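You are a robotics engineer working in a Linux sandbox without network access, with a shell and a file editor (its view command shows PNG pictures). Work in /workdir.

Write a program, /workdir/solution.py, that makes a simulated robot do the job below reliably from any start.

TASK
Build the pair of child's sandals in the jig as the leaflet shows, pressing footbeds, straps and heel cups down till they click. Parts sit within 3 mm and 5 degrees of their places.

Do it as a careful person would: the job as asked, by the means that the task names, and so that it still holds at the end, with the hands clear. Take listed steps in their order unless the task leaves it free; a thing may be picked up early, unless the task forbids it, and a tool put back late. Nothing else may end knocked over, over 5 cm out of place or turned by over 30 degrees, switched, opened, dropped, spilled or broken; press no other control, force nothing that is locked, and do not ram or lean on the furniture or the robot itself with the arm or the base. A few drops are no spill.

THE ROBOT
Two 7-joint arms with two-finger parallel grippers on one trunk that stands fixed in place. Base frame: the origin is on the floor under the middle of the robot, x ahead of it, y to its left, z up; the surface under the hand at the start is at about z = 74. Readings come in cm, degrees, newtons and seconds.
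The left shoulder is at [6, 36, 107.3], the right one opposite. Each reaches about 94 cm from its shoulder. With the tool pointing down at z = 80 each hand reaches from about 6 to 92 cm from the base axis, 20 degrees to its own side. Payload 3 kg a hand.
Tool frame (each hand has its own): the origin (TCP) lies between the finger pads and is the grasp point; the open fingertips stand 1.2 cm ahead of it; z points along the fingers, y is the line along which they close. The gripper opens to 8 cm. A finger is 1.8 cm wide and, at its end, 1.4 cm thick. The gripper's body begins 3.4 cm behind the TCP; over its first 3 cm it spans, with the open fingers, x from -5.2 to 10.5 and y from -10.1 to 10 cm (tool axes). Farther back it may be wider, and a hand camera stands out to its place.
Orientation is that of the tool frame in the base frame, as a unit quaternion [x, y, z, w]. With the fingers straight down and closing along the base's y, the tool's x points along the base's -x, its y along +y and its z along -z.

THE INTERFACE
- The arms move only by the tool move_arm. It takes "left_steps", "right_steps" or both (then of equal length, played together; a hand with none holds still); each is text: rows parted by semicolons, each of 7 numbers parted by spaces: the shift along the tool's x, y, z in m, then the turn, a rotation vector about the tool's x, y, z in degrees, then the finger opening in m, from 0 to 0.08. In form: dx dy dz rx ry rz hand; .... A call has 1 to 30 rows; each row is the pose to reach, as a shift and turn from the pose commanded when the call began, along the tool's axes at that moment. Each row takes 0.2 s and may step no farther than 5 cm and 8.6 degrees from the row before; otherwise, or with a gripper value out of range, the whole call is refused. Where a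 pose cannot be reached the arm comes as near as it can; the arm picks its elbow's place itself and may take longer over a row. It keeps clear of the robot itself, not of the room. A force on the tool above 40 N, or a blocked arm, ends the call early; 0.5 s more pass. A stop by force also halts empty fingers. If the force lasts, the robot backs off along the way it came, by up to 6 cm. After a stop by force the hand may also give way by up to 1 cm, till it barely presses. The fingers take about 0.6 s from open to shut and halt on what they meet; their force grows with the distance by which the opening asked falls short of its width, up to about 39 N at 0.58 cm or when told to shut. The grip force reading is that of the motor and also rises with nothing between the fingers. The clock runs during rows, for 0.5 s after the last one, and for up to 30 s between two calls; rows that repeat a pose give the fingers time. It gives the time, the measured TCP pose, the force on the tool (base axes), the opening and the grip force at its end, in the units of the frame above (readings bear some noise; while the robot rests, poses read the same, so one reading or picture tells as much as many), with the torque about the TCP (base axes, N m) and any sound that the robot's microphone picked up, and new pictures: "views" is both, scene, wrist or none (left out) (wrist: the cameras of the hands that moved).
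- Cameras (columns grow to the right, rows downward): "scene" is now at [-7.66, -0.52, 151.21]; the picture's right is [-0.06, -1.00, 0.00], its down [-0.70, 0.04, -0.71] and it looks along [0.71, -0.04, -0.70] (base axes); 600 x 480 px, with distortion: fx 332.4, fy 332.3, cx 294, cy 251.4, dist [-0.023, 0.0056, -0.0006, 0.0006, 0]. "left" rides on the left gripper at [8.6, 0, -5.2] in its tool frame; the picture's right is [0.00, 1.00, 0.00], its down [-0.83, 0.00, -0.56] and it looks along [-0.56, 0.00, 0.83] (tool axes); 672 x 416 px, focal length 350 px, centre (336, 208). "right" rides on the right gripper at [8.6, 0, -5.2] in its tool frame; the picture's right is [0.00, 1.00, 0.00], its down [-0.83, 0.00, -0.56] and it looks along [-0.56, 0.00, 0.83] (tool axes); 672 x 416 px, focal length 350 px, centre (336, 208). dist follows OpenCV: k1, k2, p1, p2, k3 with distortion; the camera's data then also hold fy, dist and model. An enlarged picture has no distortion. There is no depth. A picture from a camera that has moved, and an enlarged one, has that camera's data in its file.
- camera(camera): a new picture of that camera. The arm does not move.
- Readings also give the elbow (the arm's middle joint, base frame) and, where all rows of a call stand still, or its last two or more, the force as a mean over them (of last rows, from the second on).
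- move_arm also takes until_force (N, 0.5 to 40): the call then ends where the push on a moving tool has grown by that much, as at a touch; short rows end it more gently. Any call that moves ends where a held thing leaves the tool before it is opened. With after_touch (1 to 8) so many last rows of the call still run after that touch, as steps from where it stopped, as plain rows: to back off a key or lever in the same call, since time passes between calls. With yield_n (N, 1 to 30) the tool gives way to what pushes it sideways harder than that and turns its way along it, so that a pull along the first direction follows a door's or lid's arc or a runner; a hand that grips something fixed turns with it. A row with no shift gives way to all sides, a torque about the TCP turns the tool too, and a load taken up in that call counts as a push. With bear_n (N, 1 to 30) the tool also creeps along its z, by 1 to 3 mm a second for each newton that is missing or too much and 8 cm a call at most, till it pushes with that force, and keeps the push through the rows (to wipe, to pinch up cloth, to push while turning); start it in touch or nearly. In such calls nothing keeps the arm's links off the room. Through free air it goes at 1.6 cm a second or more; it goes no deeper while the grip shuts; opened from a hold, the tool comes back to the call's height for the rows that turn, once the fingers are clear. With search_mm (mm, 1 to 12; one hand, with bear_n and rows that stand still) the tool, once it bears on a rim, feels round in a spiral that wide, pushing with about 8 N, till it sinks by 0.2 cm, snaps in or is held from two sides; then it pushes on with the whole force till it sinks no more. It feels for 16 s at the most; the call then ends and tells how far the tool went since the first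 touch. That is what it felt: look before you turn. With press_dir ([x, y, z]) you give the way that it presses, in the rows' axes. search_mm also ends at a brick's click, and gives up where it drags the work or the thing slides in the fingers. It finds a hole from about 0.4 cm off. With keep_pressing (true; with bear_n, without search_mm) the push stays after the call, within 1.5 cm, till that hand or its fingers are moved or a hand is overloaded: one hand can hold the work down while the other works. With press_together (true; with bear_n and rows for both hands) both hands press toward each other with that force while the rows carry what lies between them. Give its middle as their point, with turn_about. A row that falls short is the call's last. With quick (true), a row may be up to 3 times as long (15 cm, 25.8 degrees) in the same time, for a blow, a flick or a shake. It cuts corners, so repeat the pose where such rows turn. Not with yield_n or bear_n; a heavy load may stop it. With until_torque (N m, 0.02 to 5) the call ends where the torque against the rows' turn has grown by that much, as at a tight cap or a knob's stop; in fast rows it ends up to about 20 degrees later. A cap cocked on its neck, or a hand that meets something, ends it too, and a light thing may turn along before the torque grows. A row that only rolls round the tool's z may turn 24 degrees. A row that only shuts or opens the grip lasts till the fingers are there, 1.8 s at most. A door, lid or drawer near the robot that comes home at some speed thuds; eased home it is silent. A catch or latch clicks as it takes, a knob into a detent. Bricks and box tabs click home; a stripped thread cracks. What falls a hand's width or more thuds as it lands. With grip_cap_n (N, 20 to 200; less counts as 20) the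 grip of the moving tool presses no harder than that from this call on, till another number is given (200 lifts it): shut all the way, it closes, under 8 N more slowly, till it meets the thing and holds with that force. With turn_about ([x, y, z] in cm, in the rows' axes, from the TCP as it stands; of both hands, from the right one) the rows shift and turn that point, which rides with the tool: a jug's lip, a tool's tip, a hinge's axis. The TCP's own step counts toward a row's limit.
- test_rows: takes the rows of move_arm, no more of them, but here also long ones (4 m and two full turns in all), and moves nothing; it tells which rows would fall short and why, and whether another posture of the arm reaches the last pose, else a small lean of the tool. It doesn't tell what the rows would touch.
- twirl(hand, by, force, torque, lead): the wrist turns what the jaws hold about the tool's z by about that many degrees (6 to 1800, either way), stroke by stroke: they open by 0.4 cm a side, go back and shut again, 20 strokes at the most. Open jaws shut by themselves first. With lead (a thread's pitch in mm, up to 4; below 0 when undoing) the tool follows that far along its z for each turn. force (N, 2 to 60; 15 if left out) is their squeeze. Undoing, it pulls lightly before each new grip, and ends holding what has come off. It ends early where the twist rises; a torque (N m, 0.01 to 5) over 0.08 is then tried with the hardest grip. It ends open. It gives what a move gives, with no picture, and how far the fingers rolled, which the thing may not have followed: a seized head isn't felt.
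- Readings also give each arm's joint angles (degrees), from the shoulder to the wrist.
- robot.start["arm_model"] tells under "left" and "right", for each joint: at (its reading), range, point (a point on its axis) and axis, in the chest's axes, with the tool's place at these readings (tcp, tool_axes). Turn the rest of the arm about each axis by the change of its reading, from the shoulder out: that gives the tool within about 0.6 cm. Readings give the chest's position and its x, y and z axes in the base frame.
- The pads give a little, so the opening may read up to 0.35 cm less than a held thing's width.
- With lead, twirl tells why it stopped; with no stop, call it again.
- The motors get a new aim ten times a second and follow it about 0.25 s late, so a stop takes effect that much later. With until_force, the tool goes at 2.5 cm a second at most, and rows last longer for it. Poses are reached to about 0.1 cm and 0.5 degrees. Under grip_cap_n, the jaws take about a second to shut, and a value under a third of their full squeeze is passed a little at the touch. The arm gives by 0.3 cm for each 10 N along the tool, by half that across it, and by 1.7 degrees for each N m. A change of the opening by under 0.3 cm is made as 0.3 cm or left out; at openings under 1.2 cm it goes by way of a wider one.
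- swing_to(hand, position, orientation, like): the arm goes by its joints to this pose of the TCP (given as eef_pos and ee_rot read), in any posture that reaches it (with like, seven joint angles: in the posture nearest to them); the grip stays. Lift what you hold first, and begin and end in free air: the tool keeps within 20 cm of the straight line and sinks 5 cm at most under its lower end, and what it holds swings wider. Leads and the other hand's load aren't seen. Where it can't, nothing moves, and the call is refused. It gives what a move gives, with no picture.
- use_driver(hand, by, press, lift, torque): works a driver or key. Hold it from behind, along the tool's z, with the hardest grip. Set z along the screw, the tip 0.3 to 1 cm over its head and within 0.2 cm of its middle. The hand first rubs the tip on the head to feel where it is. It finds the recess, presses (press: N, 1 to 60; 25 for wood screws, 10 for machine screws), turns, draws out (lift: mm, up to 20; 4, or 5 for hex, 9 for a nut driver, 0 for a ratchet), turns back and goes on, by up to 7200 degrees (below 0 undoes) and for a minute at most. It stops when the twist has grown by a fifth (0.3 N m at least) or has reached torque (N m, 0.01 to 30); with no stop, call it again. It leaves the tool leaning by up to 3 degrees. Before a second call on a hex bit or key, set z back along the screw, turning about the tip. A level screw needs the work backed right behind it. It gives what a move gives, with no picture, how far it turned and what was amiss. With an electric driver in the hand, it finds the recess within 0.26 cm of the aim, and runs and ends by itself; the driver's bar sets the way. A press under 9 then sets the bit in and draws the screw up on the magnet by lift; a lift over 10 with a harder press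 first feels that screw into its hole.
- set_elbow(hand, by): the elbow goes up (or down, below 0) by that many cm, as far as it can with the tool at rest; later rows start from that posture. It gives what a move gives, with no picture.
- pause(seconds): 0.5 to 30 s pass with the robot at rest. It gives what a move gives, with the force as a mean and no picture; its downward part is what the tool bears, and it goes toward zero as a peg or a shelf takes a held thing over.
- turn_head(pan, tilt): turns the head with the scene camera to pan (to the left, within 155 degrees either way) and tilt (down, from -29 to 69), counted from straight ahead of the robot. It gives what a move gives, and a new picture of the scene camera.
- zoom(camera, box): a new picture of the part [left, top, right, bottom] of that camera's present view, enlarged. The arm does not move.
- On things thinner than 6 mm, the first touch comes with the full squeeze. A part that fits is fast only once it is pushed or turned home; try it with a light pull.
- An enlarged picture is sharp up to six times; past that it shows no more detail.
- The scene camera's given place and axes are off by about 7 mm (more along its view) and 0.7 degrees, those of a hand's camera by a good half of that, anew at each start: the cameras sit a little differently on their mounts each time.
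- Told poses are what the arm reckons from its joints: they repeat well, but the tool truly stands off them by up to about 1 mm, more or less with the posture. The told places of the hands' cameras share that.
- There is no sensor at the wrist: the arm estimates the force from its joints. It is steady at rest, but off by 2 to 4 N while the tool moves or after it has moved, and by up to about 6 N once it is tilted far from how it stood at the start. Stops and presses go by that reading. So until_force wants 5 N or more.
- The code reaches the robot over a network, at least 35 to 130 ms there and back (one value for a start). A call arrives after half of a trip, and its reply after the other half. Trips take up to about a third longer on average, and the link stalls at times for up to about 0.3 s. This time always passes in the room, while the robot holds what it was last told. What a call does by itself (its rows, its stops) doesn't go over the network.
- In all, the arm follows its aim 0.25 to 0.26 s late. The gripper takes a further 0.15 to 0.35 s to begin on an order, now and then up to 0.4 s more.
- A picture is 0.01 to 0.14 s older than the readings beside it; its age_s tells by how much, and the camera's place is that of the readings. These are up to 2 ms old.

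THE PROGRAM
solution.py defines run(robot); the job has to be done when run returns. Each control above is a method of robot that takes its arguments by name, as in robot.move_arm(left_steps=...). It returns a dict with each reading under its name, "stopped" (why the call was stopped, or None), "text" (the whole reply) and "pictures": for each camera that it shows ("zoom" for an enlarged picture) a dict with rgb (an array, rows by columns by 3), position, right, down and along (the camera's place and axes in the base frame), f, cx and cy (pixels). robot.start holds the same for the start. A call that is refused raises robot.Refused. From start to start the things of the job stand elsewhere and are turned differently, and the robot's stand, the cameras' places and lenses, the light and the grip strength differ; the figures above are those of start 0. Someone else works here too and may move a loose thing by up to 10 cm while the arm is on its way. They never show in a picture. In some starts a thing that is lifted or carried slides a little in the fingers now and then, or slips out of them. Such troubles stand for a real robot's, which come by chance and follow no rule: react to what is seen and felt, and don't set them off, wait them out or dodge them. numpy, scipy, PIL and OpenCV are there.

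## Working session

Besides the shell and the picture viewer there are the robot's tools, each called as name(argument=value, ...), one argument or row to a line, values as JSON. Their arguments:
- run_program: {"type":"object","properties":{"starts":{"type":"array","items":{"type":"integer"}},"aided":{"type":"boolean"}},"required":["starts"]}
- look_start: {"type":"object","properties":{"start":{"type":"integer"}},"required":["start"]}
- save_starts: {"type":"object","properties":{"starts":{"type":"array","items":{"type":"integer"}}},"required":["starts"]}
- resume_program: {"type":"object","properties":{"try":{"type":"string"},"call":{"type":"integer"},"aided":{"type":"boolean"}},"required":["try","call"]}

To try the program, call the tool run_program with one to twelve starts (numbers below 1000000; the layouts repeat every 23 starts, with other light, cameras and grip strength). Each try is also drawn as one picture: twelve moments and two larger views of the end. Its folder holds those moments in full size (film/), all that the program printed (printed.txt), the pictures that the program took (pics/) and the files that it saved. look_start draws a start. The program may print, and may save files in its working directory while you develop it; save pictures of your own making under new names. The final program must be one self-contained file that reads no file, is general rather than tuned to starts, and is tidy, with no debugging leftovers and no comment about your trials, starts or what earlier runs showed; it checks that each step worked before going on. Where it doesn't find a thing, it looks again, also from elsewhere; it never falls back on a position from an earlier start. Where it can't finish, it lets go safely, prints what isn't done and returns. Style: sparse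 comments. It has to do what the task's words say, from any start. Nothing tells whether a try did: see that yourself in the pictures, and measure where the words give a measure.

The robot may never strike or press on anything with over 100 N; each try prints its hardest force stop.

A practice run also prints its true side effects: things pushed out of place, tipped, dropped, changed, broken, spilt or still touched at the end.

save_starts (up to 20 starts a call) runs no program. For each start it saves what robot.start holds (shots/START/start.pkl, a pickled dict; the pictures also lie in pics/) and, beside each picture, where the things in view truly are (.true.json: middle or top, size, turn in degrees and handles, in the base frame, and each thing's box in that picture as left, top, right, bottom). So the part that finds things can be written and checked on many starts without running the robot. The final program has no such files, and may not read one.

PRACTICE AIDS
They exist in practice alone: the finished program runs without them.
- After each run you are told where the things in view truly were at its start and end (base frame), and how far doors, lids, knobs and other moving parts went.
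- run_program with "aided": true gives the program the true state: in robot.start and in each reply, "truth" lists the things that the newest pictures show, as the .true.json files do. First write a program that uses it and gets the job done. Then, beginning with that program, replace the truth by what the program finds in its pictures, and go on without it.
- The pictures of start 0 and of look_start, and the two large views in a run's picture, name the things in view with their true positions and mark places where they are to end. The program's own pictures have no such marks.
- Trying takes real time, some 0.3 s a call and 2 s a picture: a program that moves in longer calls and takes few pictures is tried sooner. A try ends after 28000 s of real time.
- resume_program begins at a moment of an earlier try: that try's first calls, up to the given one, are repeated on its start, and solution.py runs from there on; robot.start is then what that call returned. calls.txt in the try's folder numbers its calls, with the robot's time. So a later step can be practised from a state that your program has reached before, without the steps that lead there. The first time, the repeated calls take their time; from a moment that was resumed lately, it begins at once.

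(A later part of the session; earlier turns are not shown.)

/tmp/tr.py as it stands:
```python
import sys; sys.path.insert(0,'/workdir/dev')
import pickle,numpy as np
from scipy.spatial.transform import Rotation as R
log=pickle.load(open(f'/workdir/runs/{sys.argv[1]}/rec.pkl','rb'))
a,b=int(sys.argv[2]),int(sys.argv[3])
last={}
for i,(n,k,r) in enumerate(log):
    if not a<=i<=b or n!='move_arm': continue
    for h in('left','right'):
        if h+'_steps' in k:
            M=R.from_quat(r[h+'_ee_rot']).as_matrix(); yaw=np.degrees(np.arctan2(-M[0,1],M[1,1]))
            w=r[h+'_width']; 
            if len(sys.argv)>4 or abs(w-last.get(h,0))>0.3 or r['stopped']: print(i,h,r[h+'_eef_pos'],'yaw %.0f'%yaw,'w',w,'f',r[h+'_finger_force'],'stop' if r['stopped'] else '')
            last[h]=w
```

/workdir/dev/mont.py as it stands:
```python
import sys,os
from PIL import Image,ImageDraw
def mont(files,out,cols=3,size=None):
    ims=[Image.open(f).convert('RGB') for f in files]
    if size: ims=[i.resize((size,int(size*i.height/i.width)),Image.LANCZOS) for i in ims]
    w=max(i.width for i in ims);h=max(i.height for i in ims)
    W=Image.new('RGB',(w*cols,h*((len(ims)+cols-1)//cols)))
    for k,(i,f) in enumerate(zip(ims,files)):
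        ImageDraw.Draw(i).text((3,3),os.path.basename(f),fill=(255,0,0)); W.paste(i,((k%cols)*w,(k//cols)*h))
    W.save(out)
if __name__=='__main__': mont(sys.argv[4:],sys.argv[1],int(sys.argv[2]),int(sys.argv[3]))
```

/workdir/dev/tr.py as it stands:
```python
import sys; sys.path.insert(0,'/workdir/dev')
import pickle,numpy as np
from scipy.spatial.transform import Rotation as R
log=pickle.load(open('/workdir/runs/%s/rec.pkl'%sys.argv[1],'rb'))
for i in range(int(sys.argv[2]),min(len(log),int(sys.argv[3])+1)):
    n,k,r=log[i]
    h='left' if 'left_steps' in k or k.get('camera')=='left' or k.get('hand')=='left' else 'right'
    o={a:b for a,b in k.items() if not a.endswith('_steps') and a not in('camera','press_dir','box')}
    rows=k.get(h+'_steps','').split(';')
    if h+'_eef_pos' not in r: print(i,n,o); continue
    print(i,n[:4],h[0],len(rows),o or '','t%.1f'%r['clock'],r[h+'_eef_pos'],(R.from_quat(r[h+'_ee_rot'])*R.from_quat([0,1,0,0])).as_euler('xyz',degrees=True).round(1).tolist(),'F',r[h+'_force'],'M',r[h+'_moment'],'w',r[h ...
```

```bash
cd /workdir && sed -n 1210,1589p dev/core.py
```

```text
        relief, grasp = self.relief(thing), grasp_at(thing.pose)
        if min(relief.gap(apply(grasp, finger_points(plan.opening, plan.width)), 0.1), relief.gap(apply(grasp, BODY), 0.2)) < 0:
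            raise Trouble("the %s is hemmed in" % shape.name)
        arm.move(raised(grasp, hover), opening=plan.opening)
        shot = self.apart_from(arm.look(padded(thing.points, 1.2)), shape, self.placed.values())
        found = fit([shot], shape, thing.pose, (0.15, 0.15, 0.15, 1, 1, 1) if fallen else (0.3, 0.3, 0.05, 0.15, 0.15, 2), 0.5)
        dbg("pick", shape.name, arm.name, pp(found.pose), found.quality)  #DBG
        if found.quality < (0.35 if fallen else 0.6):
            raise Trouble("the %s does not lie as it seemed to" % shape.name)
        thing.pose = found.pose if fallen else upright(found.pose, self.floor)
        grasp = grasp_at(thing.pose)
        arm.move(raised(grasp, hover - 0.6))
        if arm.feel(grasp, 7, 0.4) and arm.pose[2, 3] > grasp[2, 3] + 0.35:
            raise Trouble("the fingers met something beside the %s" % shape.name)
        arm.grip(0)
        if not 0.3 < arm.width / plan.width < 1.35:
            arm.grip(plan.opening)
            raise Trouble("the fingers did not get the %s" % shape.name)
        self.loose.remove(thing)
        arm.held = held = Load(shape, inv(arm.pose) @ grasp @ inv(plan.grip), plan.width, grasp @ inv(plan.grip))

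        # The squeeze centres the part between the fingers and may shift a tapering one.
        held.pose[1, 3] = inv(plan.grip)[1, 3]
        shot, pose, pivot = arm.look(thing.points), arm.pose @ held.pose, frame(*arm.pose[:3, 3], heading(arm.pose))
        squeeze, leeway = (held.squeeze(arm), 0.02), (0.3 if shape.flat else 0.1 if shape is HEEL_CUP else 0.02)
        found = fit([shot], shape, pose, (leeway, 0.1, 0.02, 0.05, 0.2, 1.5), 0.4, pivot, squeeze)
        found = refit([shot], shape, pose, found, [frame(x) for x in (0, 0.6, -0.6)], (0.4, 0.1, 0.03, 0.2, 2, 2), pivot, squeeze)
        dbg("  gripped", untwist(inv(arm.pose) @ found.pose @ plan.grip), found.quality, arm.width, found.squeeze - squeeze[0])  #DBG
        if found.quality > 0.45:
            held.pose, held.bias = inv(arm.pose) @ found.pose, found.squeeze - squeeze[0]
        arm.move(raised(grasp, 2.5), step=1.0)

    def check_grip(self, arm, shots, wide=True):
        """Sees how the part sits in the fingers; returns how well that fits the pictures."""
        held = arm.held
        if not arm.holding():
            raise Trouble("the %s has slipped out" % held.shape.name)
        pose, squeeze = arm.pose @ held.pose, held.squeeze(arm)
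        spread = (0.02, 0.05, 0.02, 0.1, 0.3, 0.7) if len(shots) == 1 else (0.3, 0.1, 0.3, 0.5, 4, 1)
        found = first = fit(shots, held.shape, pose, spread, 0.12, arm.pose, (squeeze, 0.015))
        dbg("  grip", len(shots), untwist(inv(arm.pose) @ first.pose @ inv(held.pose)), first.quality, first.support, arm.width, first.squeeze - squeeze, _n[0])  #DBG
        if wide:
            found = refit(shots, held.shape, pose, first, SLIDES, (0.4, 0.05, 0.4, 0.5, 8, 1), arm.pose, (squeeze, 0.003))
            if found is not first: dbg("SLID", held.shape.name, untwist(inv(arm.pose) @ found.pose @ inv(held.pose)), first.quality, found.quality, _n[0])  #DBG
            if found.quality < 0.55:
                raise Trouble("the %s is not in the fingers as it should be" % held.shape.name)
        if wide or found.quality > 0.7:
            held.pose = inv(arm.pose) @ found.pose
        return found.quality

    def side_view(self, arm, key):
        """A picture of the held part from the other hand, set right by the part that lies under it."""
        helper, held = self.arms[arm.side > 0], Thing(arm.held.shape, arm.pose @ arm.held.pose)
        base, hand = self.placed.get(key, self.jig), apply(arm.pose, HAND)
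        for distance in range(30, 60, 2):
            tool = self.viewpoint(helper, held.pose[:3, 3], distance, heading(self.jig.pose) + 55 * arm.side, 25, 0)
            if cdist(apply(tool, HAND), hand).min() > 8:
                break
        helper.raise_elbow()
        if apart(helper.pose, tool)[1] > 20:
            helper.move(frame(*helper.pose[:3, 3] - tool[:3, 3]) @ tool, opening=8)
        self.travel(helper, tool, 8)
        shot = helper.look(np.vstack([held.points, padded(self.seat(*key)[None, :3, 3], 5) if key[0] is not None else held.points]))
        parts = [apply(arm.pose, piece) for piece in fingers(arm.width)]
        parts.sort(key=lambda piece: piece[:, 1].mean() * arm.side)
        shot.blind |= shot.cover(parts[:2] + [apply(arm.pose, piece) for piece in PALM], 0.2 * shot.scale(held.middle))
        clear = shot.without([held, *self.above(key)])
        clear.blind |= clear.cover(parts[2:], 5)
        found = fit([clear], base.shape, base.pose, (0.2, 0.2, 0.2, 0.05, 0.05, 0.1), 0.5)
        dbg("  side", distance, untwist(inv(base.pose) @ found.pose), found.quality)  #DBG
        if found.quality > 0.5:
            shot.view = shot.view @ found.pose @ inv(base.pose)
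        return shot.without([thing for thing in self.placed.values() if thing.shape.colour == held.shape.colour])

    def above(self, key):
        """The placed parts that may hide the one with this key."""
        return [thing for (index, _), thing in self.placed.items() if key[0] is None or index > key[0]]

    def check_base(self, index, side, shot):
        """Sees where the part lies that takes this step's part."""
        key = (STEPS[index].base, side)
        base = self.placed.get(key, self.jig)
        shot = shot.without(self.above(key))
        found = fit([shot], base.shape, base.pose, (0.15, 0.15, 0.02, 0.05, 0.05, 0.5), 0.3)
        dbg("  base", base.shape.name, untwist(inv(base.pose) @ found.pose), found.quality)  #DBG
        if found.quality < 0.3:
            raise Trouble("the %s is not where it was" % base.shape.name)
        if found.quality > 0.55:
            base.pose = upright(found.pose, base.pose[2, 3])

    @staticmethod
    def release(arm):
        arm.grip(arm.held.width + 0.6)
        arm.held = None
        arm.move(raised(arm.pose, 1.5), raised(arm.pose, 8), step=1.5)

    def set_down(self, arm, spot):
        """Lowers the part till it meets the table."""
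        held = arm.held
        self.travel(arm, raised(spot @ inv(held.pose), 3.5))
        sure = self.check_grip(arm, [arm.look(apply(arm.pose, held.points))], False) > 0.7
        tool, thing = spot @ inv(held.pose), Thing(held.shape, spot)
        if sure:
            arm.move(raised(tool, 1.3))
        arm.feel(raised(tool, -0.9), 5, 0.15)
        thing.quality = float(not self.fallen(thing))
        self.loose.append(thing)
        self.release(arm)

    def hover(self, arm, index, side, turn, doubt=False):
        """Carries the part to just above its seat and takes the measure of both."""
        step, held = STEPS[index], arm.held
        # A footbed would hide its outsole, so it waits beside it for the first look.
        covers = held.shape in KINDS[2]

        def inspect(base, doubt):
            arm.steady()
            shot = arm.look(np.vstack([apply(arm.pose, held.points), padded(self.seat(index, side)[None, :3, 3], 3.5)]))
            doubt |= self.check_grip(arm, [shot], False) < 0.7
            if base:
                self.check_base(index, side, shot.without([Thing(held.shape, arm.pose @ held.pose)]))
            if doubt:
                self.check_grip(arm, [shot, self.side_view(arm, (step.base, side))])

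        aside = frame(*self.jig.pose[:3, 1] * 6.5 * arm.side * covers)
        self.travel(arm, aside @ raised(self.seat(index, side) @ turn @ inv(held.pose), step.depth + 2 + 1.5 * covers))
        # A strap shows little but its edge to the hand that holds it.
        doubt |= held.shape in STRAPS
        inspect(True, doubt)
        low = raised(self.seat(index, side) @ turn @ inv(held.pose), step.depth + 0.8)
        arm.move(raised(low, max(0, arm.aim[2, 3] - low[2, 3])), low, step=1.8)
        inspect(not covers, doubt)
        self.park(self.arms[arm.side > 0])

    def insert(self, arm, index, side, turn):
        """Puts the part into its seat; returns the foot that got it and whether it clicked."""
        step, held = STEPS[index], arm.held

        def pinched():
            return step.depth == TAB and arm.width < 0.85 * held.width

        self.hover(arm, index, side, turn)
        if pinched() and len(self.open_sides(index)) == 2 and not self.swapped[index]:
            # Its tabs are too close together for these slots, so its mate gets this foot.
            self.swapped[index], side = True, -side
            dbg("SWAP", held.shape.name)  #DBG
            if index in self.waiting:
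                self.waiting[index] = (self.waiting[index][0], -side)
            if self.stance(arm, self.relief(), [self.seat(index, side) @ turn], inv(held.pose), held.width, held.width + 0.6)[1] is None:
                raise Trouble("the %s has to change hands" % held.shape.name)
            self.hover(arm, index, side, turn)
        tool = self.seat(index, side) @ turn @ inv(held.pose)

        def report(word):  #DBG
            dbg("  " + word, untwist(inv(self.seat(index, side)) @ arm.pose @ held.pose @ inv(turn)), arm.force)  #DBG

        arm.play([raised(tool, step.depth + 0.5)] * 2)
        tool = frame(*(tool[:2, 3] - arm.pose[:2, 3]) * 0.6) @ tool
        arm.play([raised(tool, step.depth + 0.18)] * 2)
        clicks = arm.clicks
        arm.feel(raised(tool, -0.6), 8, 0.12)
        report("in")  #DBG
        if not pinched():
            if arm.pose[2, 3] - tool[2, 3] > step.depth * 0.55 and arm.clicks == clicks:
                arm.bear([arm.aim] * 2, 12, search_mm=4)
                report("SEARCHED")  #DBG
                tool = frame(*arm.pose[:2, 3] - tool[:2, 3]) @ tool
            if not arm.holding():
                raise Trouble("the %s has slipped out" % held.shape.name)
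            if arm.clicks == clicks:
                if arm.pose[2, 3] - tool[2, 3] > step.depth * 0.55:
                    raise Trouble("the %s would not go in" % held.shape.name)
                if step.presses:
                    arm.grip(0, 200)
                    arm.push_home(tool)
            if arm.clicks > clicks:
                # Pressing drags the sandal against the jig's pins.
                middle = self.home(index, side) @ turn @ inv(held.pose)
                arm.play([frame(*np.clip(middle[:2, 3] - arm.pose[:2, 3], -0.2, 0.2)) @ arm.aim] * 2)
                report("centred")  #DBG
        self.placed[index, side] = Thing(held.shape, self.seat(index, side))
        self.release(arm)
        return side, arm.clicks > clicks

    def fingertips(self, spot, opening, relief, favourite=None):
        """The best hand and tool pose for the fingertips to bear on the spot."""
        ways = []
        for arm, tilt, spin in product(self.arms, range(0, 51, 5), (0, 180)):
            grip = pitch(-tilt) @ tool_pose((0.7 * (tilt > 0), 0, 1.2), spin=spin)
            cost = self.stance(arm, relief, [spot], grip, opening, opening)[0] + (tilt / 8) ** 2
            ways.append((cost + 8 * (arm is not favourite) + apart(arm.pose, spot @ grip)[1] / 90, arm, spot @ grip))
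        cost, arm, tool = min(ways, key=lambda way: way[0])
        if cost == np.inf:
            raise Trouble("the fingertips have no room")
        self.use(arm)
        self.travel(arm, raised(tool, 2))
        arm.grip(opening)
        arm.move(raised(tool, 1))
        return arm, tool

    def press(self, arm, index, side):
        """Pushes the part home with the fingertips; tells whether it clicked."""
        thing = self.placed[index, side]
        for x, opening in STEPS[index].presses:
            arm, tool = self.fingertips(thing.pose @ frame(x, 0, thing.shape.height), opening, self.relief(thing), arm)
            clicks = arm.clicks
            arm.feel(raised(tool, -0.8), 8, 0.12)
            dbg("PRESS", thing.shape.name, untwist(inv(tool) @ arm.pose))  #DBG
            if arm.clicks == clicks and abs(arm.pose[2, 3] - tool[2, 3]) < 0.6:
                arm.push_home(tool)
            arm.move(raised(arm.pose, 1.5), raised(arm.pose, 8), step=1.5)
            if arm.clicks > clicks:
                return True
        return False

    def drag(self, thing):
        """Pulls a part that no hand can take toward free room, with the fingertips on its top."""
        relief, points = self.relief(thing), apply(thing.pose, np.vstack(thing.shape.pieces))
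        top = points[points[:, 2] > points[:, 2].max() - 0.15]
        spot = top[norm(top - thing.middle, axis=1).argmin()]
        ways = []
        for yaw in range(0, 360, 20):
            way = frame(yaw=yaw)[:3, 0]
            rubs = sum(max(0, -relief.gap(points[::3] + far * way + [0, 0, 0.1], 0.2)) for far in (1, 2, 3, 4, 5))
            ways.append((rubs + 0.1 * norm(thing.middle[:2] + 4 * way[:2] - (60, np.sign(spot[1]) * 22)), way))
        way = min(ways, key=lambda pair: pair[0])[1]
        thing.quality = 0
        dbg("DRAG", thing.shape.name, spot, way)  #DBG
        arm, tool = self.fingertips(frame(*spot, heading(self.jig.pose)), 0, relief)
        arm.feel(raised(tool, -0.6), 5, 0.12)
        arm.bear(arm.line(arm.aim, frame(*4 * way) @ arm.aim, 0.3), 5)
        thing.pose = frame(*3 * way) @ thing.pose
        arm.move(raised(arm.pose, 1.5), raised(arm.pose, 8), step=1.5)

    def sits(self, shot, index, side):
        """Whether the picture shows the part in its seat."""
        step, thing = STEPS[index], self.placed[index, side]
        shape = thing.shape if thing.shape.flat else thing.shape.above(step.depth)
        shot = shot.without(self.above((index, side)))
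        seat = self.seat(index, side)
        found = fit([shot], shape, seat, (0.2, 0.2, 0.1 if step.presses else 0.03, 0.5, 0.5, 2), 0.4)
        miss = untwist(inv(seat) @ found.pose)
        dbg("sits", shape.name, side, miss, found.quality)  #DBG
        thing.pose = upright(found.pose, seat[2, 3]) if shape.flat and found.quality > 0.55 else seat
        return found.quality > 0.5 and norm(miss[:2]) < 0.3 and miss[2] < 0.45 and abs(miss[5]) < 4

    def verify(self, arm, index, side, clicked):
        """Looks at the part just put in, presses it home if it is not, and takes it back if that fails."""
        thing = self.placed[index, side]
        shot = arm.look(padded(thing.points, 2))
        if thing.shape not in KINDS[2]:
            self.check_base(index, side, shot)
        sits = self.sits(shot, index, side)
        if not clicked and not (sits and (not STEPS[index].presses or self.press(arm, index, side))):
            self.take_back(index, side)
            raise Trouble("the %s is not home" % thing.shape.name)

    def take_back(self, index, side):
        thing = self.placed.pop((index, side))
        self.loose.append(Thing(thing.shape, thing.pose, 0))

    def put_aside(self, arm):
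        held = arm.held
        self.use(arm)
        arm.move(raised(arm.pose, 2), step=1.5)
        relief, spot = self.relief(), None
        spots = [spot @ turn for spot in self.stopovers(held.shape, relief) for turn in held.shape.turns]
        if spots:
            spot = self.stance(arm, relief, spots, inv(held.pose), held.width, held.width + 0.6)[1]
        spot = held.source if spot is None else spot
        try:
            self.set_down(arm, spot)
        except self.troubles:
            self.shunned.append((arm, spot @ inv(held.pose)))
            raise

    def recover(self):
        """Empties the hands and lifts them."""
        for arm in self.arms:
            for _ in range(3):
                with suppress(*self.troubles):
                    if arm.holding():
                        self.put_aside(arm)
            with suppress(*self.troubles):
                if arm.holding():
                    arm.feel(raised(arm.aim, self.floor + 1.2 - arm.aim[2, 3]), 5)
                    self.release(arm)
                if arm.pose[2, 3] < self.floor + 12:
                    arm.move(raised(arm.pose, self.floor + 13 - arm.pose[2, 3]), step=1.5)
            arm.held = None

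    def review(self, keys):
        """Looks over the jig; returns those of these parts that no view shows in their seats."""
        arm = self.arms[1]
        for yaw, tilt, spin in (0, 20, 180), (30, 0, 0), (-30, 0, 0):
            if keys:
                self.use(arm)
                self.view_from(arm, self.jig.pose[:3, 3] + [0, 0, 2], 24, heading(self.jig.pose) + yaw, tilt, spin)
                shot = arm.look(self.jig.points).without(self.loose)
                keys = [key for key in keys if not self.sits(shot, *key)]
        dbg("REVIEW", keys)  #DBG
        return keys

    def audit(self):
        """After a mishap, checks the parts that no footbed holds yet."""
        for index, side in self.review([key for key in sorted(self.placed) if (2, key[1]) not in self.placed]):
            for later in range(index, 2):
                if (later, side) in self.placed:
                    self.take_back(later, side)

    def advance(self, index):
        """Brings one part of this step into its seat, or nearer to it."""
        side, thing, plan, direct = self.choose(index)
        if not plan.arm:
            return self.drag(thing)
        dbg("PLAN", thing.shape.name, side, plan.cost, direct, plan.arm.name, pp(plan.grip)[[0, 2, 4, 5]], plan.opening, _n[0])  #DBG
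        if slant(plan.goal) > 1 or self.fallen(thing): dbg("RIGHTING", slant(thing.pose), slant(plan.goal), direct)  #DBG
        turn = inv(self.seat(index, side)) @ plan.goal
        try:
            self.pick(thing, plan)
            if not direct:
                return self.set_down(plan.arm, plan.goal)
            self.verify(plan.arm, index, *self.insert(plan.arm, index, side, turn))
        except self.troubles:
            self.shunned.append((plan.arm, plan.source @ plan.grip))
            raise

    def prepare(self):
        self.find_jig()
        self.floor = np.mean([self.calibrate(arm) for arm in self.arms[::-1]])
        self.jig.pose = upright(self.jig.pose, self.floor + BOARD)
        shots = [self.overview(*lookout) for lookout in LOOKOUTS[:3]]
        self.find_leaflet(shots)
        for shot in shots:
            self.observe(shot)
        for index in range(len(STEPS)):
            self.survey(index)
        for t in self.loose: dbg("   .", t.shape.name, t.middle, heading(t.pose), t.quality)  #DBG
        self.field = cv2.convexHull(np.vstack([t.points[:, :2] for t in [self.jig, *self.loose]]).astype(np.float32))

    def undone(self):
        return [(index, side) for index in range(len(STEPS)) for side in self.open_sides(index)]

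    def build(self):
        self.prepare()
        tries, mishap = Counter(), False
        while self.undone():
            index = self.undone()[0][0]
            tries[index] += 1
            if tries[index] > 14:
                raise Trouble("the %s failed too often" % self.wanted(index)[0].name)
            try:
                self.survey(index)
                if mishap:
                    mishap = False
                    self.audit()
                if index == self.undone()[0][0]:
                    self.advance(index)
            except self.troubles as trouble:
                dbg("TROUBLE", trouble, _n[0])  #DBG
                mishap = any(arm.held for arm in self.arms)
                self.recover()
        for index, side in self.review([key for key in sorted(self.placed) if STEPS[key[0]].presses]):
            print("Not seen in its seat at the end:", title(index, side))

    def finish(self):
        self.recover()
        for arm in self.arms:
            self.park(arm)


def run(robot):
    job = Job(robot)
    for stage in job.build, job.finish:
        try:
            stage()
        except job.troubles as trouble:
            print("Stopped:", trouble)
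    for index, side in job.undone():
        print("Not done:", title(index, side))
```

```bash
cd /workdir && grep -n -E "TROUBLE|EXAMINED|DRAG|RIGHTING|SWAP|SLID|SEARCHED|PLAN|REVIEW" runs/019_start8/log.txt | cut -c1-200; cat dev/show.py | head -40
```

```text
18:PLAN left outsole 1 0.86 True left [-1.5, 1.42, 0.0, 180.0] 7.23 39
29:PLAN right outsole -1 7.12 True right [-1.53, 1.49, 5.0, 180.0] 6.43 61
30:TROUBLE the right outsole is hemmed in 65
31:EXAMINED right outsole [68.2, 11.43, 74.51] 3 right outsole [68.45, 11.5, 73.98, 0.27, -0.08, 2.92] 1.0 75
32:PLAN right outsole -1 7.19 True right [-1.53, 1.49, -5.0, -0.0] 6.43 75
33:TROUBLE the right outsole is hemmed in 79
34:EXAMINED right outsole [68.2, 11.41, 74.51] 3 right outsole [68.45, 11.49, 73.98, 0.18, -0.05, 2.91] 1.0 89
35:PLAN right outsole -1 8.08 True right [-2.5, 1.42, 0.0, 180.0] 6.25 89
36:TROUBLE the right outsole is hemmed in 94
37:EXAMINED right outsole [68.19, 11.42, 74.51] 3 right outsole [68.44, 11.49, 73.98, 0.21, -0.09, 2.92] 1.0 104
38:PLAN right outsole -1 8.14 True right [-2.5, 1.42, 0.0, -0.0] 6.25 104
49:PLAN heel pad 1 0.01 True left [0.0, 1.82, 0.0, 180.0] 3.4 127
60:PLAN heel pad -1 1.15 True left [-0.05, 1.96, 10.0, 180.0] 3.4 150
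70:PLAN left footbed 1 0.99 True right [-1.53, 1.52, 5.0, 180.0] 7.23 171
84:PLAN right footbed -1 0.65 True right [-1.5, 1.45, 0.0, 180.0] 7.23 199
96:PLAN toe strap 1 3.18 True left [0.08, 2.49, 15.0, 0.0] 6.62 224
110:  SEARCHED [-0.08, 0.01, 0.18, -0.31, -1.0, -0.36] [1.0, 0.6, 0.6]
118:PLAN toe strap -1 3.78 False left [0.05, 2.79, 10.0, -0.0] 6.53 259
123:PLAN toe strap -1 1.07 True right [-0.03, 2.37, 5.0, 180.0] 6.62 275
143:PLAN instep strap 1 18.9 True right [-0.15, 2.54, 30.0, 180.0] 5.33 307
157:  SEARCHED [-0.03, -0.03, 0.74, 0.79, -0.8, -0.25] [1.4, 1.4, -1.2]
158:TROUBLE the instep strap would not go in 333
161:REVIEW []
162:PLAN instep strap -1 24.66 True right [-0.52, 2.55, 35.0, 180.0] 6.13 340
176:  SEARCHED [-0.91, -0.15, 0.65, 1.23, -1.11, -1.16] [2.1, 2.0, 8.2]
177:TROUBLE the instep strap would not go in 366
180:REVIEW []
181:PLAN instep strap 1 1.06 True left [0.03, 2.32, -5.0, 180.0] 6.13 373
199:PLAN instep strap -1 1.84 True right [0.05, 2.39, 10.0, -0.0] 6.13 406
217:PLAN heel cup 1 0.71 True right [-0.3, 2.7, 0.0, 180.0] 5.88 441
233:PLAN heel cup -1 0.72 True right [-0.3, 2.7, 0.0, 180.0] 5.88 466
255:REVIEW []
"""show.py cols width RUN n n n [RUN n n] : montage of overlays (n) or raw pictures (rN) -> /tmp/m.png"""
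import sys,os,pickle; sys.path.insert(0,'/workdir/dev')
from mont import mont
import cv2
files=[];log=None
if os.path.exists('/tmp/m.png'): os.remove('/tmp/m.png')
for a in sys.argv[3:]:
    if '_' in a: run=a;log=None;continue
    f='/workdir/runs/%s/dbg/%03d.jpg'%(run,int(a.lstrip('r')))
    if a[0]=='r':
        log=log or pickle.load(open(f'/workdir/runs/{run}/rec.pkl','rb'))
        ps=list(log[int(a[1:])][2]['pictures'].values())
        f='/tmp/%s_%s.png'%(run[9:],a)
        if ps: cv2.imwrite(f,cv2.imdecode(ps[0]['rgb'],1)[...,::-1])
    if os.path.exists(f): files.append(f)
    else: print('no',f)
mont(files,'/tmp/m.png',int(sys.argv[1]),int(sys.argv[2]))
```

```bash
cd /workdir && grep -n -A45 "PLAN instep" runs/019_start8/log.txt | cut -c1-170 | head -120
```

```text
143:PLAN instep strap 1 18.9 True right [-0.15, 2.54, 30.0, 180.0] 5.33 307
144-pick instep strap right [81.04, -17.11, 74.05, -0.02, 0.18, 17.35] 0.88
145-  gripped [-0.01, 0.02, 0.04, 0.16, 0.01, -0.34] 0.98 2.25 -0.0
146-  grip 1 [0.05, -0.01, 0.08, -0.02, 0.27, 0.14] 0.88 10.5 4.7 0.0 320
147-  base left footbed [-0.04, -0.09, 0.02, -0.02, -0.04, -0.2] 0.97
148-  side 40 [-0.01, 0.21, 0.0, 0.01, 0.04, 0.11] 0.96
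149-  grip 2 [0.21, 0.0, -0.05, -0.1, -9.05, -0.37] 0.97 11.5 4.7 0.01 323
150-  grip 1 [-0.01, 0.02, -0.01, -0.04, -0.31, 0.61] 0.71 8.25 4.7 0.02 326
151-  base left footbed [-0.01, 0.03, 0.0, -0.0, -0.05, 0.08] 0.99
152-  side 38 [0.01, 0.17, -0.02, 0.02, 0.02, 0.07] 0.98
153-  grip 2 [-0.01, -0.01, 0.02, -0.39, -0.62, -0.09] 0.89 14.35 4.7 0.02 328
154-     [332] stopped in row 9 (right hand): force
155-  in [-0.01, 0.03, 0.75, 0.22, 0.02, -0.24] [-0.1, 2.6, 1.0]
156-     [333] the right tool went since the first touch: [-0.07, -0.1, 0.01] | stopped in row 2 (right hand): it sank and bears again, or is held from two sides; the com
157-  SEARCHED [-0.03, -0.03, 0.74, 0.79, -0.8, -0.25] [1.4, 1.4, -1.2]
158-TROUBLE the instep strap would not go in 333
159-  grip 1 [-0.0, -0.0, -0.0, 0.05, 0.24, -0.53] 0.6 7.22 4.7 0.02 336
160-     [337] stopped in row 17 (right hand): force
161-REVIEW []
162:PLAN instep strap -1 24.66 True right [-0.52, 2.55, 35.0, 180.0] 6.13 340
163-pick instep strap right [92.16, -29.11, 74.03, 0.05, -0.12, 150.47] 0.94
164-  gripped [-0.06, 0.01, 0.0, -0.44, -0.02, -0.23] 0.98 2.25 -0.01
165-  grip 1 [-0.0, 0.01, 0.03, -0.01, 0.02, -0.29] 0.8 9.7 4.71 -0.01 353
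166-  base right footbed [-0.05, -0.02, 0.05, -0.04, -0.01, -0.1] 0.97
167-  side 42 [0.04, 0.22, 0.01, -0.0, 0.03, 0.09] 0.93
168-  grip 2 [-0.05, -0.02, 0.19, 0.34, -6.18, 1.7] 0.9 11.1 4.71 0.03 356
169-  grip 1 [0.0, 0.02, 0.0, -0.06, 0.24, -1.31] 0.63 7.93 4.71 0.03 359
170-  base right footbed [0.02, 0.0, 0.04, -0.02, -0.02, 0.03] 0.97
171-  side 40 [0.03, 0.21, 0.0, 0.02, 0.01, 0.07] 0.97
172-  grip 2 [0.26, -0.0, -0.06, -0.49, -5.22, 0.34] 0.87 10.82 4.71 0.02 361
173-     [365] stopped in row 9 (right hand): force
174-  in [0.04, 0.06, 0.72, 0.32, -0.05, -0.07] [-1.5, 1.6, 0.3]
175-     [366] the right tool went since the first touch: [-0.98, -0.32, -0.07]
176-  SEARCHED [-0.91, -0.15, 0.65, 1.23, -1.11, -1.16] [2.1, 2.0, 8.2]
177-TROUBLE the instep strap would not go in 366
178-  grip 1 [-0.02, 0.05, -0.03, -0.01, -0.17, -0.55] 0.7 8.83 4.71 0.02 369
179-     [370] stopped in row 24 (right hand): force
180-REVIEW []
181:PLAN instep strap 1 1.06 True left [0.03, 2.32, -5.0, 180.0] 6.13 373
182-pick instep strap left [57.53, -17.97, 73.92, 0.06, -0.12, 3.47] 0.94
183-  gripped [0.22, 0.04, 0.09, 0.12, 0.1, -0.07] 1.0 2.25 -0.0
184-  grip 1 [0.04, -0.02, 0.07, 0.04, -0.46, -0.08] 0.97 12.53 4.71 0.0 388
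185-  base left footbed [-0.06, 0.1, -0.04, 0.01, 0.06, -0.03] 0.99
186-  side 36 [-0.06, -0.12, 0.2, 0.02, -0.01, 0.01] 0.85
187-  grip 2 [-0.09, -0.01, 0.08, -0.28, 0.98, 0.14] 0.98 17.86 4.71 0.02 391
188-  grip 1 [-0.0, 0.02, -0.01, 0.06, -0.11, 0.06] 0.96 12.04 4.71 0.01 394
189-  base left footbed [-0.01, -0.03, -0.04, 0.02, 0.05, -0.01] 1.0
190-  side 36 [-0.05, -0.08, 0.18, 0.02, -0.0, -0.02] 0.86
191-  grip 2 [-0.01, 0.01, -0.0, 0.19, -0.2, -0.23] 0.98 17.64 4.71 0.01 396
192-     [400] stopped in row 12 (left hand): force
193-  in [0.01, -0.08, 0.14, 0.01, -0.0, 0.04] [0.0, 1.3, 1.5]
194-     [402] heard: snap | stopped in row 12 (left hand): force
195-  pressed 18 [-0.05, -0.04, 0.01] [0.3, 1.5, 1.4]
196-  centred [-0.02, 0.03, 0.04, -0.0, -0.23, 0.04] [0.2, -0.3, 1.3]
197-  base left footbed [-0.01, 0.11, -0.07, 0.0, 0.04, -0.05] 1.0
198-sits instep strap 1 [0.0, -0.0, -0.04, 0.1, -0.25, -0.04] 0.96
199:PLAN instep strap -1 1.84 True right [0.05, 2.39, 10.0, -0.0] 6.13 406
200-pick instep strap right [57.99, -6.02, 74.0, 0.04, 0.23, 4.55] 0.91
201-  gripped [0.11, 0.02, 0.08, -0.12, 0.04, -0.53] 0.99 2.25 0.0
202-  grip 1 [0.01, 0.0, 0.04, 0.08, -0.29, 0.08] 0.56 6.86 4.7 -0.0 421
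203-  base right footbed [-0.03, -0.08, 0.01, 0.0, -0.04, -0.4] 0.99
204-  side 36 [0.03, 0.18, 0.0, 0.0, 0.02, 0.04] 0.94
205-  grip 2 [-0.03, 0.02, 0.09, 0.67, -5.69, 0.31] 0.98 18.07 4.7 0.01 425
206-  grip 1 [-0.01, 0.01, 0.02, 0.08, 0.05, -0.14] 0.92 11.44 4.7 0.01 428
207-  base right footbed [-0.03, -0.01, 0.0, 0.01, -0.04, -0.0] 1.0
208-  side 34 [0.07, 0.14, -0.01, 0.0, 0.02, 0.04] 0.96
209-  grip 2 [0.06, -0.01, -0.03, -0.19, -0.89, -0.1] 0.99 20.32 4.7 0.01 431
210-     [435] stopped in row 12 (right hand): force
211-  in [0.03, -0.03, 0.19, 0.23, -0.07, -0.3] [0.4, 1.2, 0.0]
212-     [437] heard: snap | stopped in row 12 (right hand): force
213-  pressed 18 [0.03, 0.02, 0.06] [-1.1, 0.4, -0.6]
214-  centred [0.02, 0.03, 0.08, 0.34, 0.04, -0.07] [-2.1, 0.3, -1.3]
215-  base right footbed [0.05, 0.04, -0.02, 0.0, 0.01, 0.14] 0.98
216-sits instep strap -1 [0.04, 0.01, -0.01, 0.39, 0.26, -0.26] 0.91
217-PLAN heel cup 1 0.71 True right [-0.3, 2.7, 0.0, 180.0] 5.88 441
218-pick heel cup right [70.06, -43.48, 74.05, 0.06, 0.31, -1.58] 1.0
219-  gripped [0.06, 0.01, 0.04, -0.12, 0.08, -0.78] 1.0 3.32 -0.01
220-  grip 1 [0.02, -0.0, 0.01, -0.04, -0.29, 0.27] 1.0 14.47 4.49 0.0 453
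221-  base left footbed [0.05, -0.06, 0.02, -0.0, 0.06, -0.14] 0.86
222-  grip 1 [-0.01, 0.01, -0.0, -0.0, -0.04, -0.02] 0.99 14.04 4.49 0.0 456
223-  base left footbed [-0.01, 0.01, 0.02, 0.01, 0.05, 0.11] 0.83
224-     [459] stopped in row 9 (right hand): force
225-  in [0.04, 0.03, 0.2, -0.06, -0.01, 0.01] [-0.7, 0.7, 1.6]
226-     [461] stopped in row 12 (right hand): force
227-  pressed 18 [0.09, 0.04, 0.17] [-1.2, 0.5, 2.5]
228-     [462] heard: snap | stopped in row 15 (right hand): force
229-  pressed 27 [0.09, 0.05, 0.08] [-0.4, 2.6, 1.8]
230-  centred [-0.01, -0.05, 0.09, 0.16, -0.48, -0.11] [4.6, 1.6, 1.2]
231-  base left footbed [0.01, -0.05, 0.01, -0.0, 0.02, -0.33] 0.89
232-sits heel cup 1 [0.01, 0.0, 0.04, 0.08, 0.43, 0.17] 0.97
233-PLAN heel cup -1 0.72 True right [-0.3, 2.7, 0.0, 180.0] 5.88 466
234-pick heel cup right [80.63, -41.93, 74.04, 0.04, 0.38, -8.2] 0.99
235-  gripped [0.17, 0.04, -0.03, 0.02, 0.49, -0.78] 1.0 3.3 -0.02
236-  grip 1 [0.0, -0.01, 0.0, -0.12, -0.39, 0.27] 0.99 13.8 4.49 0.0 478
237-  base right footbed [-0.01, -0.0, -0.01, -0.01, 0.05, 0.0] 0.87
238-  grip 1 [-0.01, 0.01, -0.01, -0.01, -0.07, -0.01] 0.99 12.91 4.49 0.0 481
239-  base right footbed [0.02, 0.0, 0.02, -0.01, 0.07, -0.03] 0.87
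240-     [484] stopped in row 11 (right hand): force
241-  in [0.03, 0.05, 0.21, 0.12, 0.15, 0.15] [-1.2, 2.1, -0.8]
242-     [486] heard: snap | stopped in row 12 (right hand): force
243-  pressed 18 [0.12, 0.09, 0.09] [-2.2, -0.6, -1.7]
244-  centred [-0.02, 0.04, 0.1, 0.11, -0.19, 0.03] [-1.0, 0.7, -1.5]
```

```bash
cd /workdir && python3 dev/show.py 4 480 019_start8 320 323 326 328 353 356 359 361 r323 r328 r356 r361; python3 dev/tr.py 019_start8 312 338 | cut -c1-220
```

```text
312 move r 2  t566.6 [80.95, -17.14, 80.69] [-0.3, -29.9, 17.5] F [-1.1, 3.9, 0.7] M [-0.5, -0.12, -0.29] w 5.46 0.0  
313 move r 12 {'until_force': 7} t569.6 [80.89, -17.14, 76.57] [0.4, -30.0, 17.2] F [0.7, 1.9, -0.1] M [-0.26, 0.12, -0.16] w 5.46 0.0  
314 move r 3 {'grip_cap_n': 20} t572.6 [80.88, -17.15, 76.59] [0.4, -30.1, 17.2] F [0.1, 3.5, 1.6] M [-0.47, 0.09, -0.13] w 2.25 20.1  
315 zoom {}
316 move r 4  t574.0 [80.86, -17.11, 79.04] [0.4, -30.0, 17.2] F [1.2, 1.8, 0.2] M [-0.29, -0.02, -0.35] w 2.25 20.5  
317 move r 17  t578.5 [74.57, 1.18, 81.58] [0.5, -30.2, 2.5] F [-0.5, 4.4, -1.8] M [-0.51, -0.11, -0.4] w 4.61 25.0  
318 move r 2  t579.5 [74.58, 1.18, 81.57] [0.5, -30.2, 2.5] F [-0.4, 4.3, -1.6] M [-0.5, -0.07, -0.39] w 4.7 21.7  
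319 move r 2  t580.4 [74.58, 1.18, 81.57] [0.5, -30.2, 2.5] F [-0.5, 4.2, -1.6] M [-0.5, -0.08, -0.4] w 4.7 22.3  
320 zoom {}
321 move l 16  t584.3 [60.1, 39.06, 95.94] [0.1, -25.2, -52.5] F [-0.7, 0.9, -1.3] M [-0.34, -0.2, 0.04] w 7.96 0.0  
322 move l 8  t586.5 [60.81, 19.11, 101.03] [0.1, -25.2, -52.5] F [0.1, 2.3, -0.4] M [-0.45, -0.1, -0.02] w 7.96 0.0  
323 zoom {}
324 move r 4  t588.0 [74.64, 1.12, 80.57] [0.3, -21.3, 2.2] F [-1.3, 3.0, -1.4] M [-0.31, -0.1, -0.23] w 4.7 21.6  
325 move r 2  t588.9 [74.64, 1.11, 80.56] [0.3, -21.3, 2.2] F [-1.4, 2.9, -1.5] M [-0.3, -0.11, -0.22] w 4.7 21.9  
326 zoom {}
327 move l 2  t590.1 [61.67, 17.77, 98.78] [-0.1, -25.0, -52.4] F [0.7, 1.6, 0.8] M [-0.28, 0.11, 0.01] w 7.96 0.0  
328 zoom {}
329 move l 16  t594.0 [60.04, 39.03, 95.98] [0.1, 0.0, -0.2] F [1.4, 1.9, -1.4] M [-0.24, -0.02, 0.07] w 7.96 0.1  
330 move r 2  t594.9 [74.69, 1.07, 80.18] [-0.2, -20.3, 2.4] F [0.7, 2.0, 0.3] M [-0.16, 0.06, -0.22] w 4.7 21.5  
331 move r 2  t595.9 [74.71, 1.06, 79.9] [-0.2, -20.3, 2.4] F [-0.1, 2.3, 0.2] M [-0.19, 0.02, -0.29] w 4.7 21.6  
332 move r 15 {'until_force': 8} t598.2 [74.64, 1.1, 79.61] [-0.1, -20.3, 2.3] F [-0.1, 2.6, 1.0] M [-0.36, -0.09, -0.23] w 4.7 21.8  stopped in row 9 (right hand): the force on the tool changed
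333 move r 2 {'bear_n': 12, 'search_mm': 4} t605.4 [74.59, 1.01, 79.6] [0.5, -21.1, 2.1] F [1.4, 1.4, -1.2] M [-0.25, 0.11, -0.22] w 4.7 21.8  stopped in row 2 (right hand): it sank and bears again, or i
334 move r 3  t606.6 [74.58, 0.98, 81.56] [0.5, -21.1, 2.1] F [1.4, 1.5, -1.2] M [-0.14, 0.25, -0.21] w 4.7 22.1  
335 move r 16  t610.4 [58.09, -18.0, 80.19] [-0.2, -20.5, 2.6] F [0.3, 2.6, -3.2] M [-0.31, 0.03, -0.24] w 4.7 21.9  
336 zoom {}
337 move r 30 {'until_force': 5} t614.5 [58.05, -18.05, 77.79] [-0.2, -20.5, 2.6] F [-1.2, 1.8, -2.5] M [-0.31, -0.24, -0.21] w 4.7 22.5  stopped in row 17 (right hand): the force on the tool change
338 move r 3 {'grip_cap_n': 20} t615.9 [58.03, -18.01, 77.83] [-0.2, -20.0, 2.5] F [0.4, 1.3, -1.3] M [0.05, -0.05, -0.3] w 5.3 0.0  
```

View /tmp/m.png

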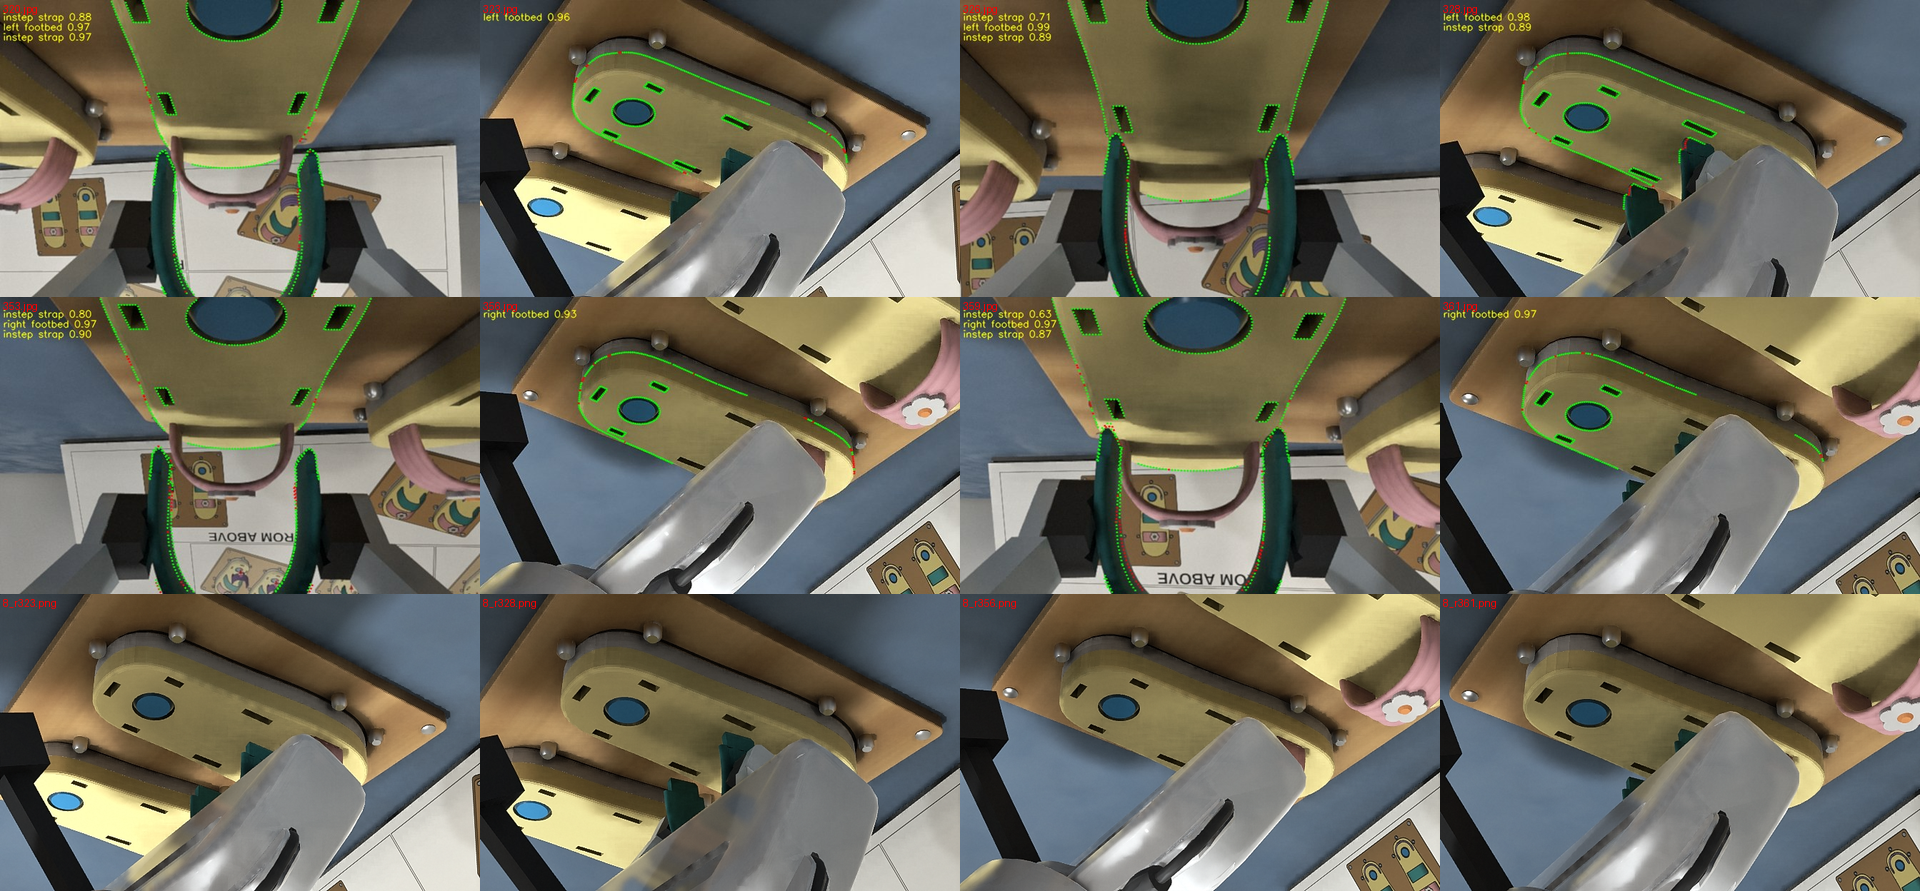

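```bash
cd /workdir && for s in 4 7 9 10; do echo == $s; grep -n -E "TROUBLE|EXAMINED|DRAG|RIGHTING|SWAP|SLID|SEARCHED|PLAN (toe|inst|heel cup)|REVIEW|PRESS" runs/019_start$s/log.txt | cut -c1-170; done; python3 dev/show.py 4 480 019_start4 329 334 338 r338 341 344 r344 347
```

```text
== 4
92:PLAN toe strap 1 4.03 True left [0.08, 2.49, -15.0, 180.0] 6.62 182
112:PLAN toe strap -1 1.68 False left [0.05, 2.44, 10.0, -0.0] 6.62 217
117:PLAN toe strap -1 0.8 True right [0.0, 2.3, 0.0, -0.0] 6.62 233
137:PLAN instep strap 1 9.69 False right [0.0, 3.2, 0.0, -0.0] 6.06 268
142:PLAN instep strap -1 0.64 True right [0.0, 2.25, 0.0, -0.0] 6.13 284
162:PLAN instep strap 1 2.43 True right [0.0, 2.6, 0.0, -0.0] 6.13 319
169:TROUBLE the instep strap is not in the fingers as it should be 338
172:REVIEW []
173:PLAN instep strap 1 2.42 True right [0.0, 2.6, 0.0, 180.0] 6.13 347
174:TROUBLE the instep strap is not where it was 349
175:EXAMINED instep strap [87.73, -16.42, 75.52] 0 365
176:EXAMINED instep strap [84.54, 10.95, 75.52] 0 377
177:EXAMINED instep strap [85.18, -24.25, 75.52] 0 390
179:EXAMINED instep strap [82.28, -31.79, 76.29] 3 instep strap [82.41, -31.83, 78.75, -179.11, -0.37, 145.45] 0.99 406
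180:PLAN instep strap 1 27.06 False right [0.61, 2.13, 60.0, 180.0] 6.21 406
181:RIGHTING 179.03 90.0 False
186:EXAMINED instep strap [57.9, 20.93, 75.14] 3 instep strap [58.02, 18.2, 75.17, -108.54, -89.99, 17.82] 1.0 433
187:PLAN instep strap 1 29.59 True left [-0.56, 2.53, 45.0, 180.0] 6.13 433
188:RIGHTING 90.0 0.0 True
199:SLID instep strap [0.0, -0.0, -0.03, -0.06, 0.6, -0.0] 0.79 0.94 457
207:PLAN heel cup 1 0.74 True right [-0.3, 2.7, 0.0, 180.0] 5.88 467
223:PLAN heel cup -1 0.69 True right [-0.3, 2.7, 0.0, 180.0] 5.88 494
245:REVIEW []
== 7
22:TROUBLE the left hand was stopped: stopped in row 15 (left hand): the held thing left the tool; the commanded pose is now the measured one 51
23:REVIEW []
35:DRAG left outsole [73.93, -4.7, 74.99] [0.94, -0.34, 0.0]
37:EXAMINED left outsole [77.94, -3.72, 74.85] 3 left outsole [77.91, -3.6, 75.25, 7.11, -1.22, -11.34] 1.0 95
39:RIGHTING 7.22 0.0 True
96:PLAN toe strap 1 14.17 True left [0.13, 2.57, 25.0, 0.0] 5.82 208
116:PLAN toe strap -1 3.56 False left [0.08, 2.49, 15.0, 0.0] 6.62 241
121:PLAN toe strap -1 0.77 True right [0.0, 2.3, 0.0, 180.0] 6.62 256
139:PLAN instep strap 1 3.92 True right [0.0, 2.25, 0.0, 180.0] 6.13 289
157:PLAN instep strap -1 2.88 True right [-0.08, 2.44, 15.0, 180.0] 6.13 321
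175:PLAN heel cup 1 0.77 True right [-0.3, 2.7, 0.0, 180.0] 5.88 353
182:SWAP heel cup
194:PLAN heel cup 1 0.54 True right [-0.3, 2.7, 0.0, 180.0] 5.88 384
201:SLID heel cup [-0.05, 0.0, 1.42, 0.15, -8.31, 0.63] 0.37 0.97 402
220:REVIEW []
== 9
24:TROUBLE the right hand was stopped: stopped in row 3 (right hand): the held thing left the tool; the commanded pose is now the measured one 54
25:REVIEW []
37:DRAG left outsole [74.96, -9.8, 75.04] [0.17, 0.98, 0.0]
39:EXAMINED left outsole [75.37, -6.91, 74.56] 3 left outsole [75.51, -6.87, 74.83, 0.12, -0.22, -3.44] 0.99 97
41:RIGHTING 0.25 0.0 True
72:SLID heel pad [0.07, 0.0, 0.33, -0.2, 0.77, 0.56] 0.0 1.0 159
107:PLAN toe strap -1 19.2 True right [0.52, 2.6, -35.0, 180.0] 6.62 222
127:PLAN toe strap 1 11.62 True left [0.48, 2.57, -25.0, 180.0] 6.62 254
147:PLAN instep strap -1 0.78 True right [0.0, 2.25, 0.0, -0.0] 6.13 289
167:PLAN instep strap 1 12.21 True right [-0.3, 2.74, -10.0, 180.0] 6.13 322
185:PLAN heel cup 1 0.72 True right [-0.3, 2.7, 0.0, 180.0] 5.88 354
199:PLAN heel cup -1 0.83 True right [-0.3, 2.7, 0.0, 180.0] 5.88 380
203:TROUBLE the right hand was stopped: stopped in row 12 (right hand): the held thing left the tool; the commanded pose is now the measured one 390
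204:EXAMINED heel cup [72.65, -39.16, 75.38] 3 heel cup [71.11, -37.85, 74.73, 44.62, 89.16, 7.06] 0.96 405
205:REVIEW []
206:PLAN heel cup -1 28.44 True right [-1.06, 2.88, -60.0, -0.0] 5.88 405
207:RIGHTING 89.4 0.0 True
229:REVIEW []
== 10
31:TROUBLE the right outsole is hemmed in 67
32:EXAMINED right outsole [67.38, 13.25, 74.5] 3 right outsole [67.67, 13.26, 74.02, -0.29, -0.09, -5.43] 1.0 77
34:TROUBLE the right outsole is hemmed in 82
35:EXAMINED right outsole [67.38, 13.26, 74.5] 3 right outsole [67.67, 13.27, 74.02, -0.35, -0.09, -5.4] 1.0 92
71:TROUBLE the left footbed does not lie as it seemed to 160
72:EXAMINED left footbed [63.19, -18.78, 74.5] 3 left footbed [63.44, -18.81, 73.97, 0.3, 0.04, -14.97] 1.0 169
99:PLAN toe strap -1 12.43 True left [-0.48, 2.57, 25.0, 180.0] 6.62 225
119:PLAN toe strap 1 1.81 True left [0.05, 2.44, 10.0, -0.0] 6.62 257
139:PLAN instep strap -1 0.83 True right [0.0, 2.25, 0.0, -0.0] 6.13 289
159:PLAN instep strap 1 3.82 True right [-0.08, 2.44, 15.0, 180.0] 6.13 322
179:PLAN heel cup 1 0.87 True right [-0.3, 2.7, 0.0, 180.0] 5.88 354
189:  SEARCHED [0.01, -0.23, 0.2, 0.67, -0.91, 0.19] [0.0, 3.5, 1.5]
195:PLAN heel cup -1 0.5 True right [-0.3, 2.7, 0.0, 180.0] 5.88 379
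217:REVIEW []
no /workdir/runs/019_start4/dbg/329.jpg
no /workdir/runs/019_start4/dbg/341.jpg
no /workdir/runs/019_start4/dbg/344.jpg
no /tmp/4_r344.png
no /workdir/runs/019_start4/dbg/347.jpg
```

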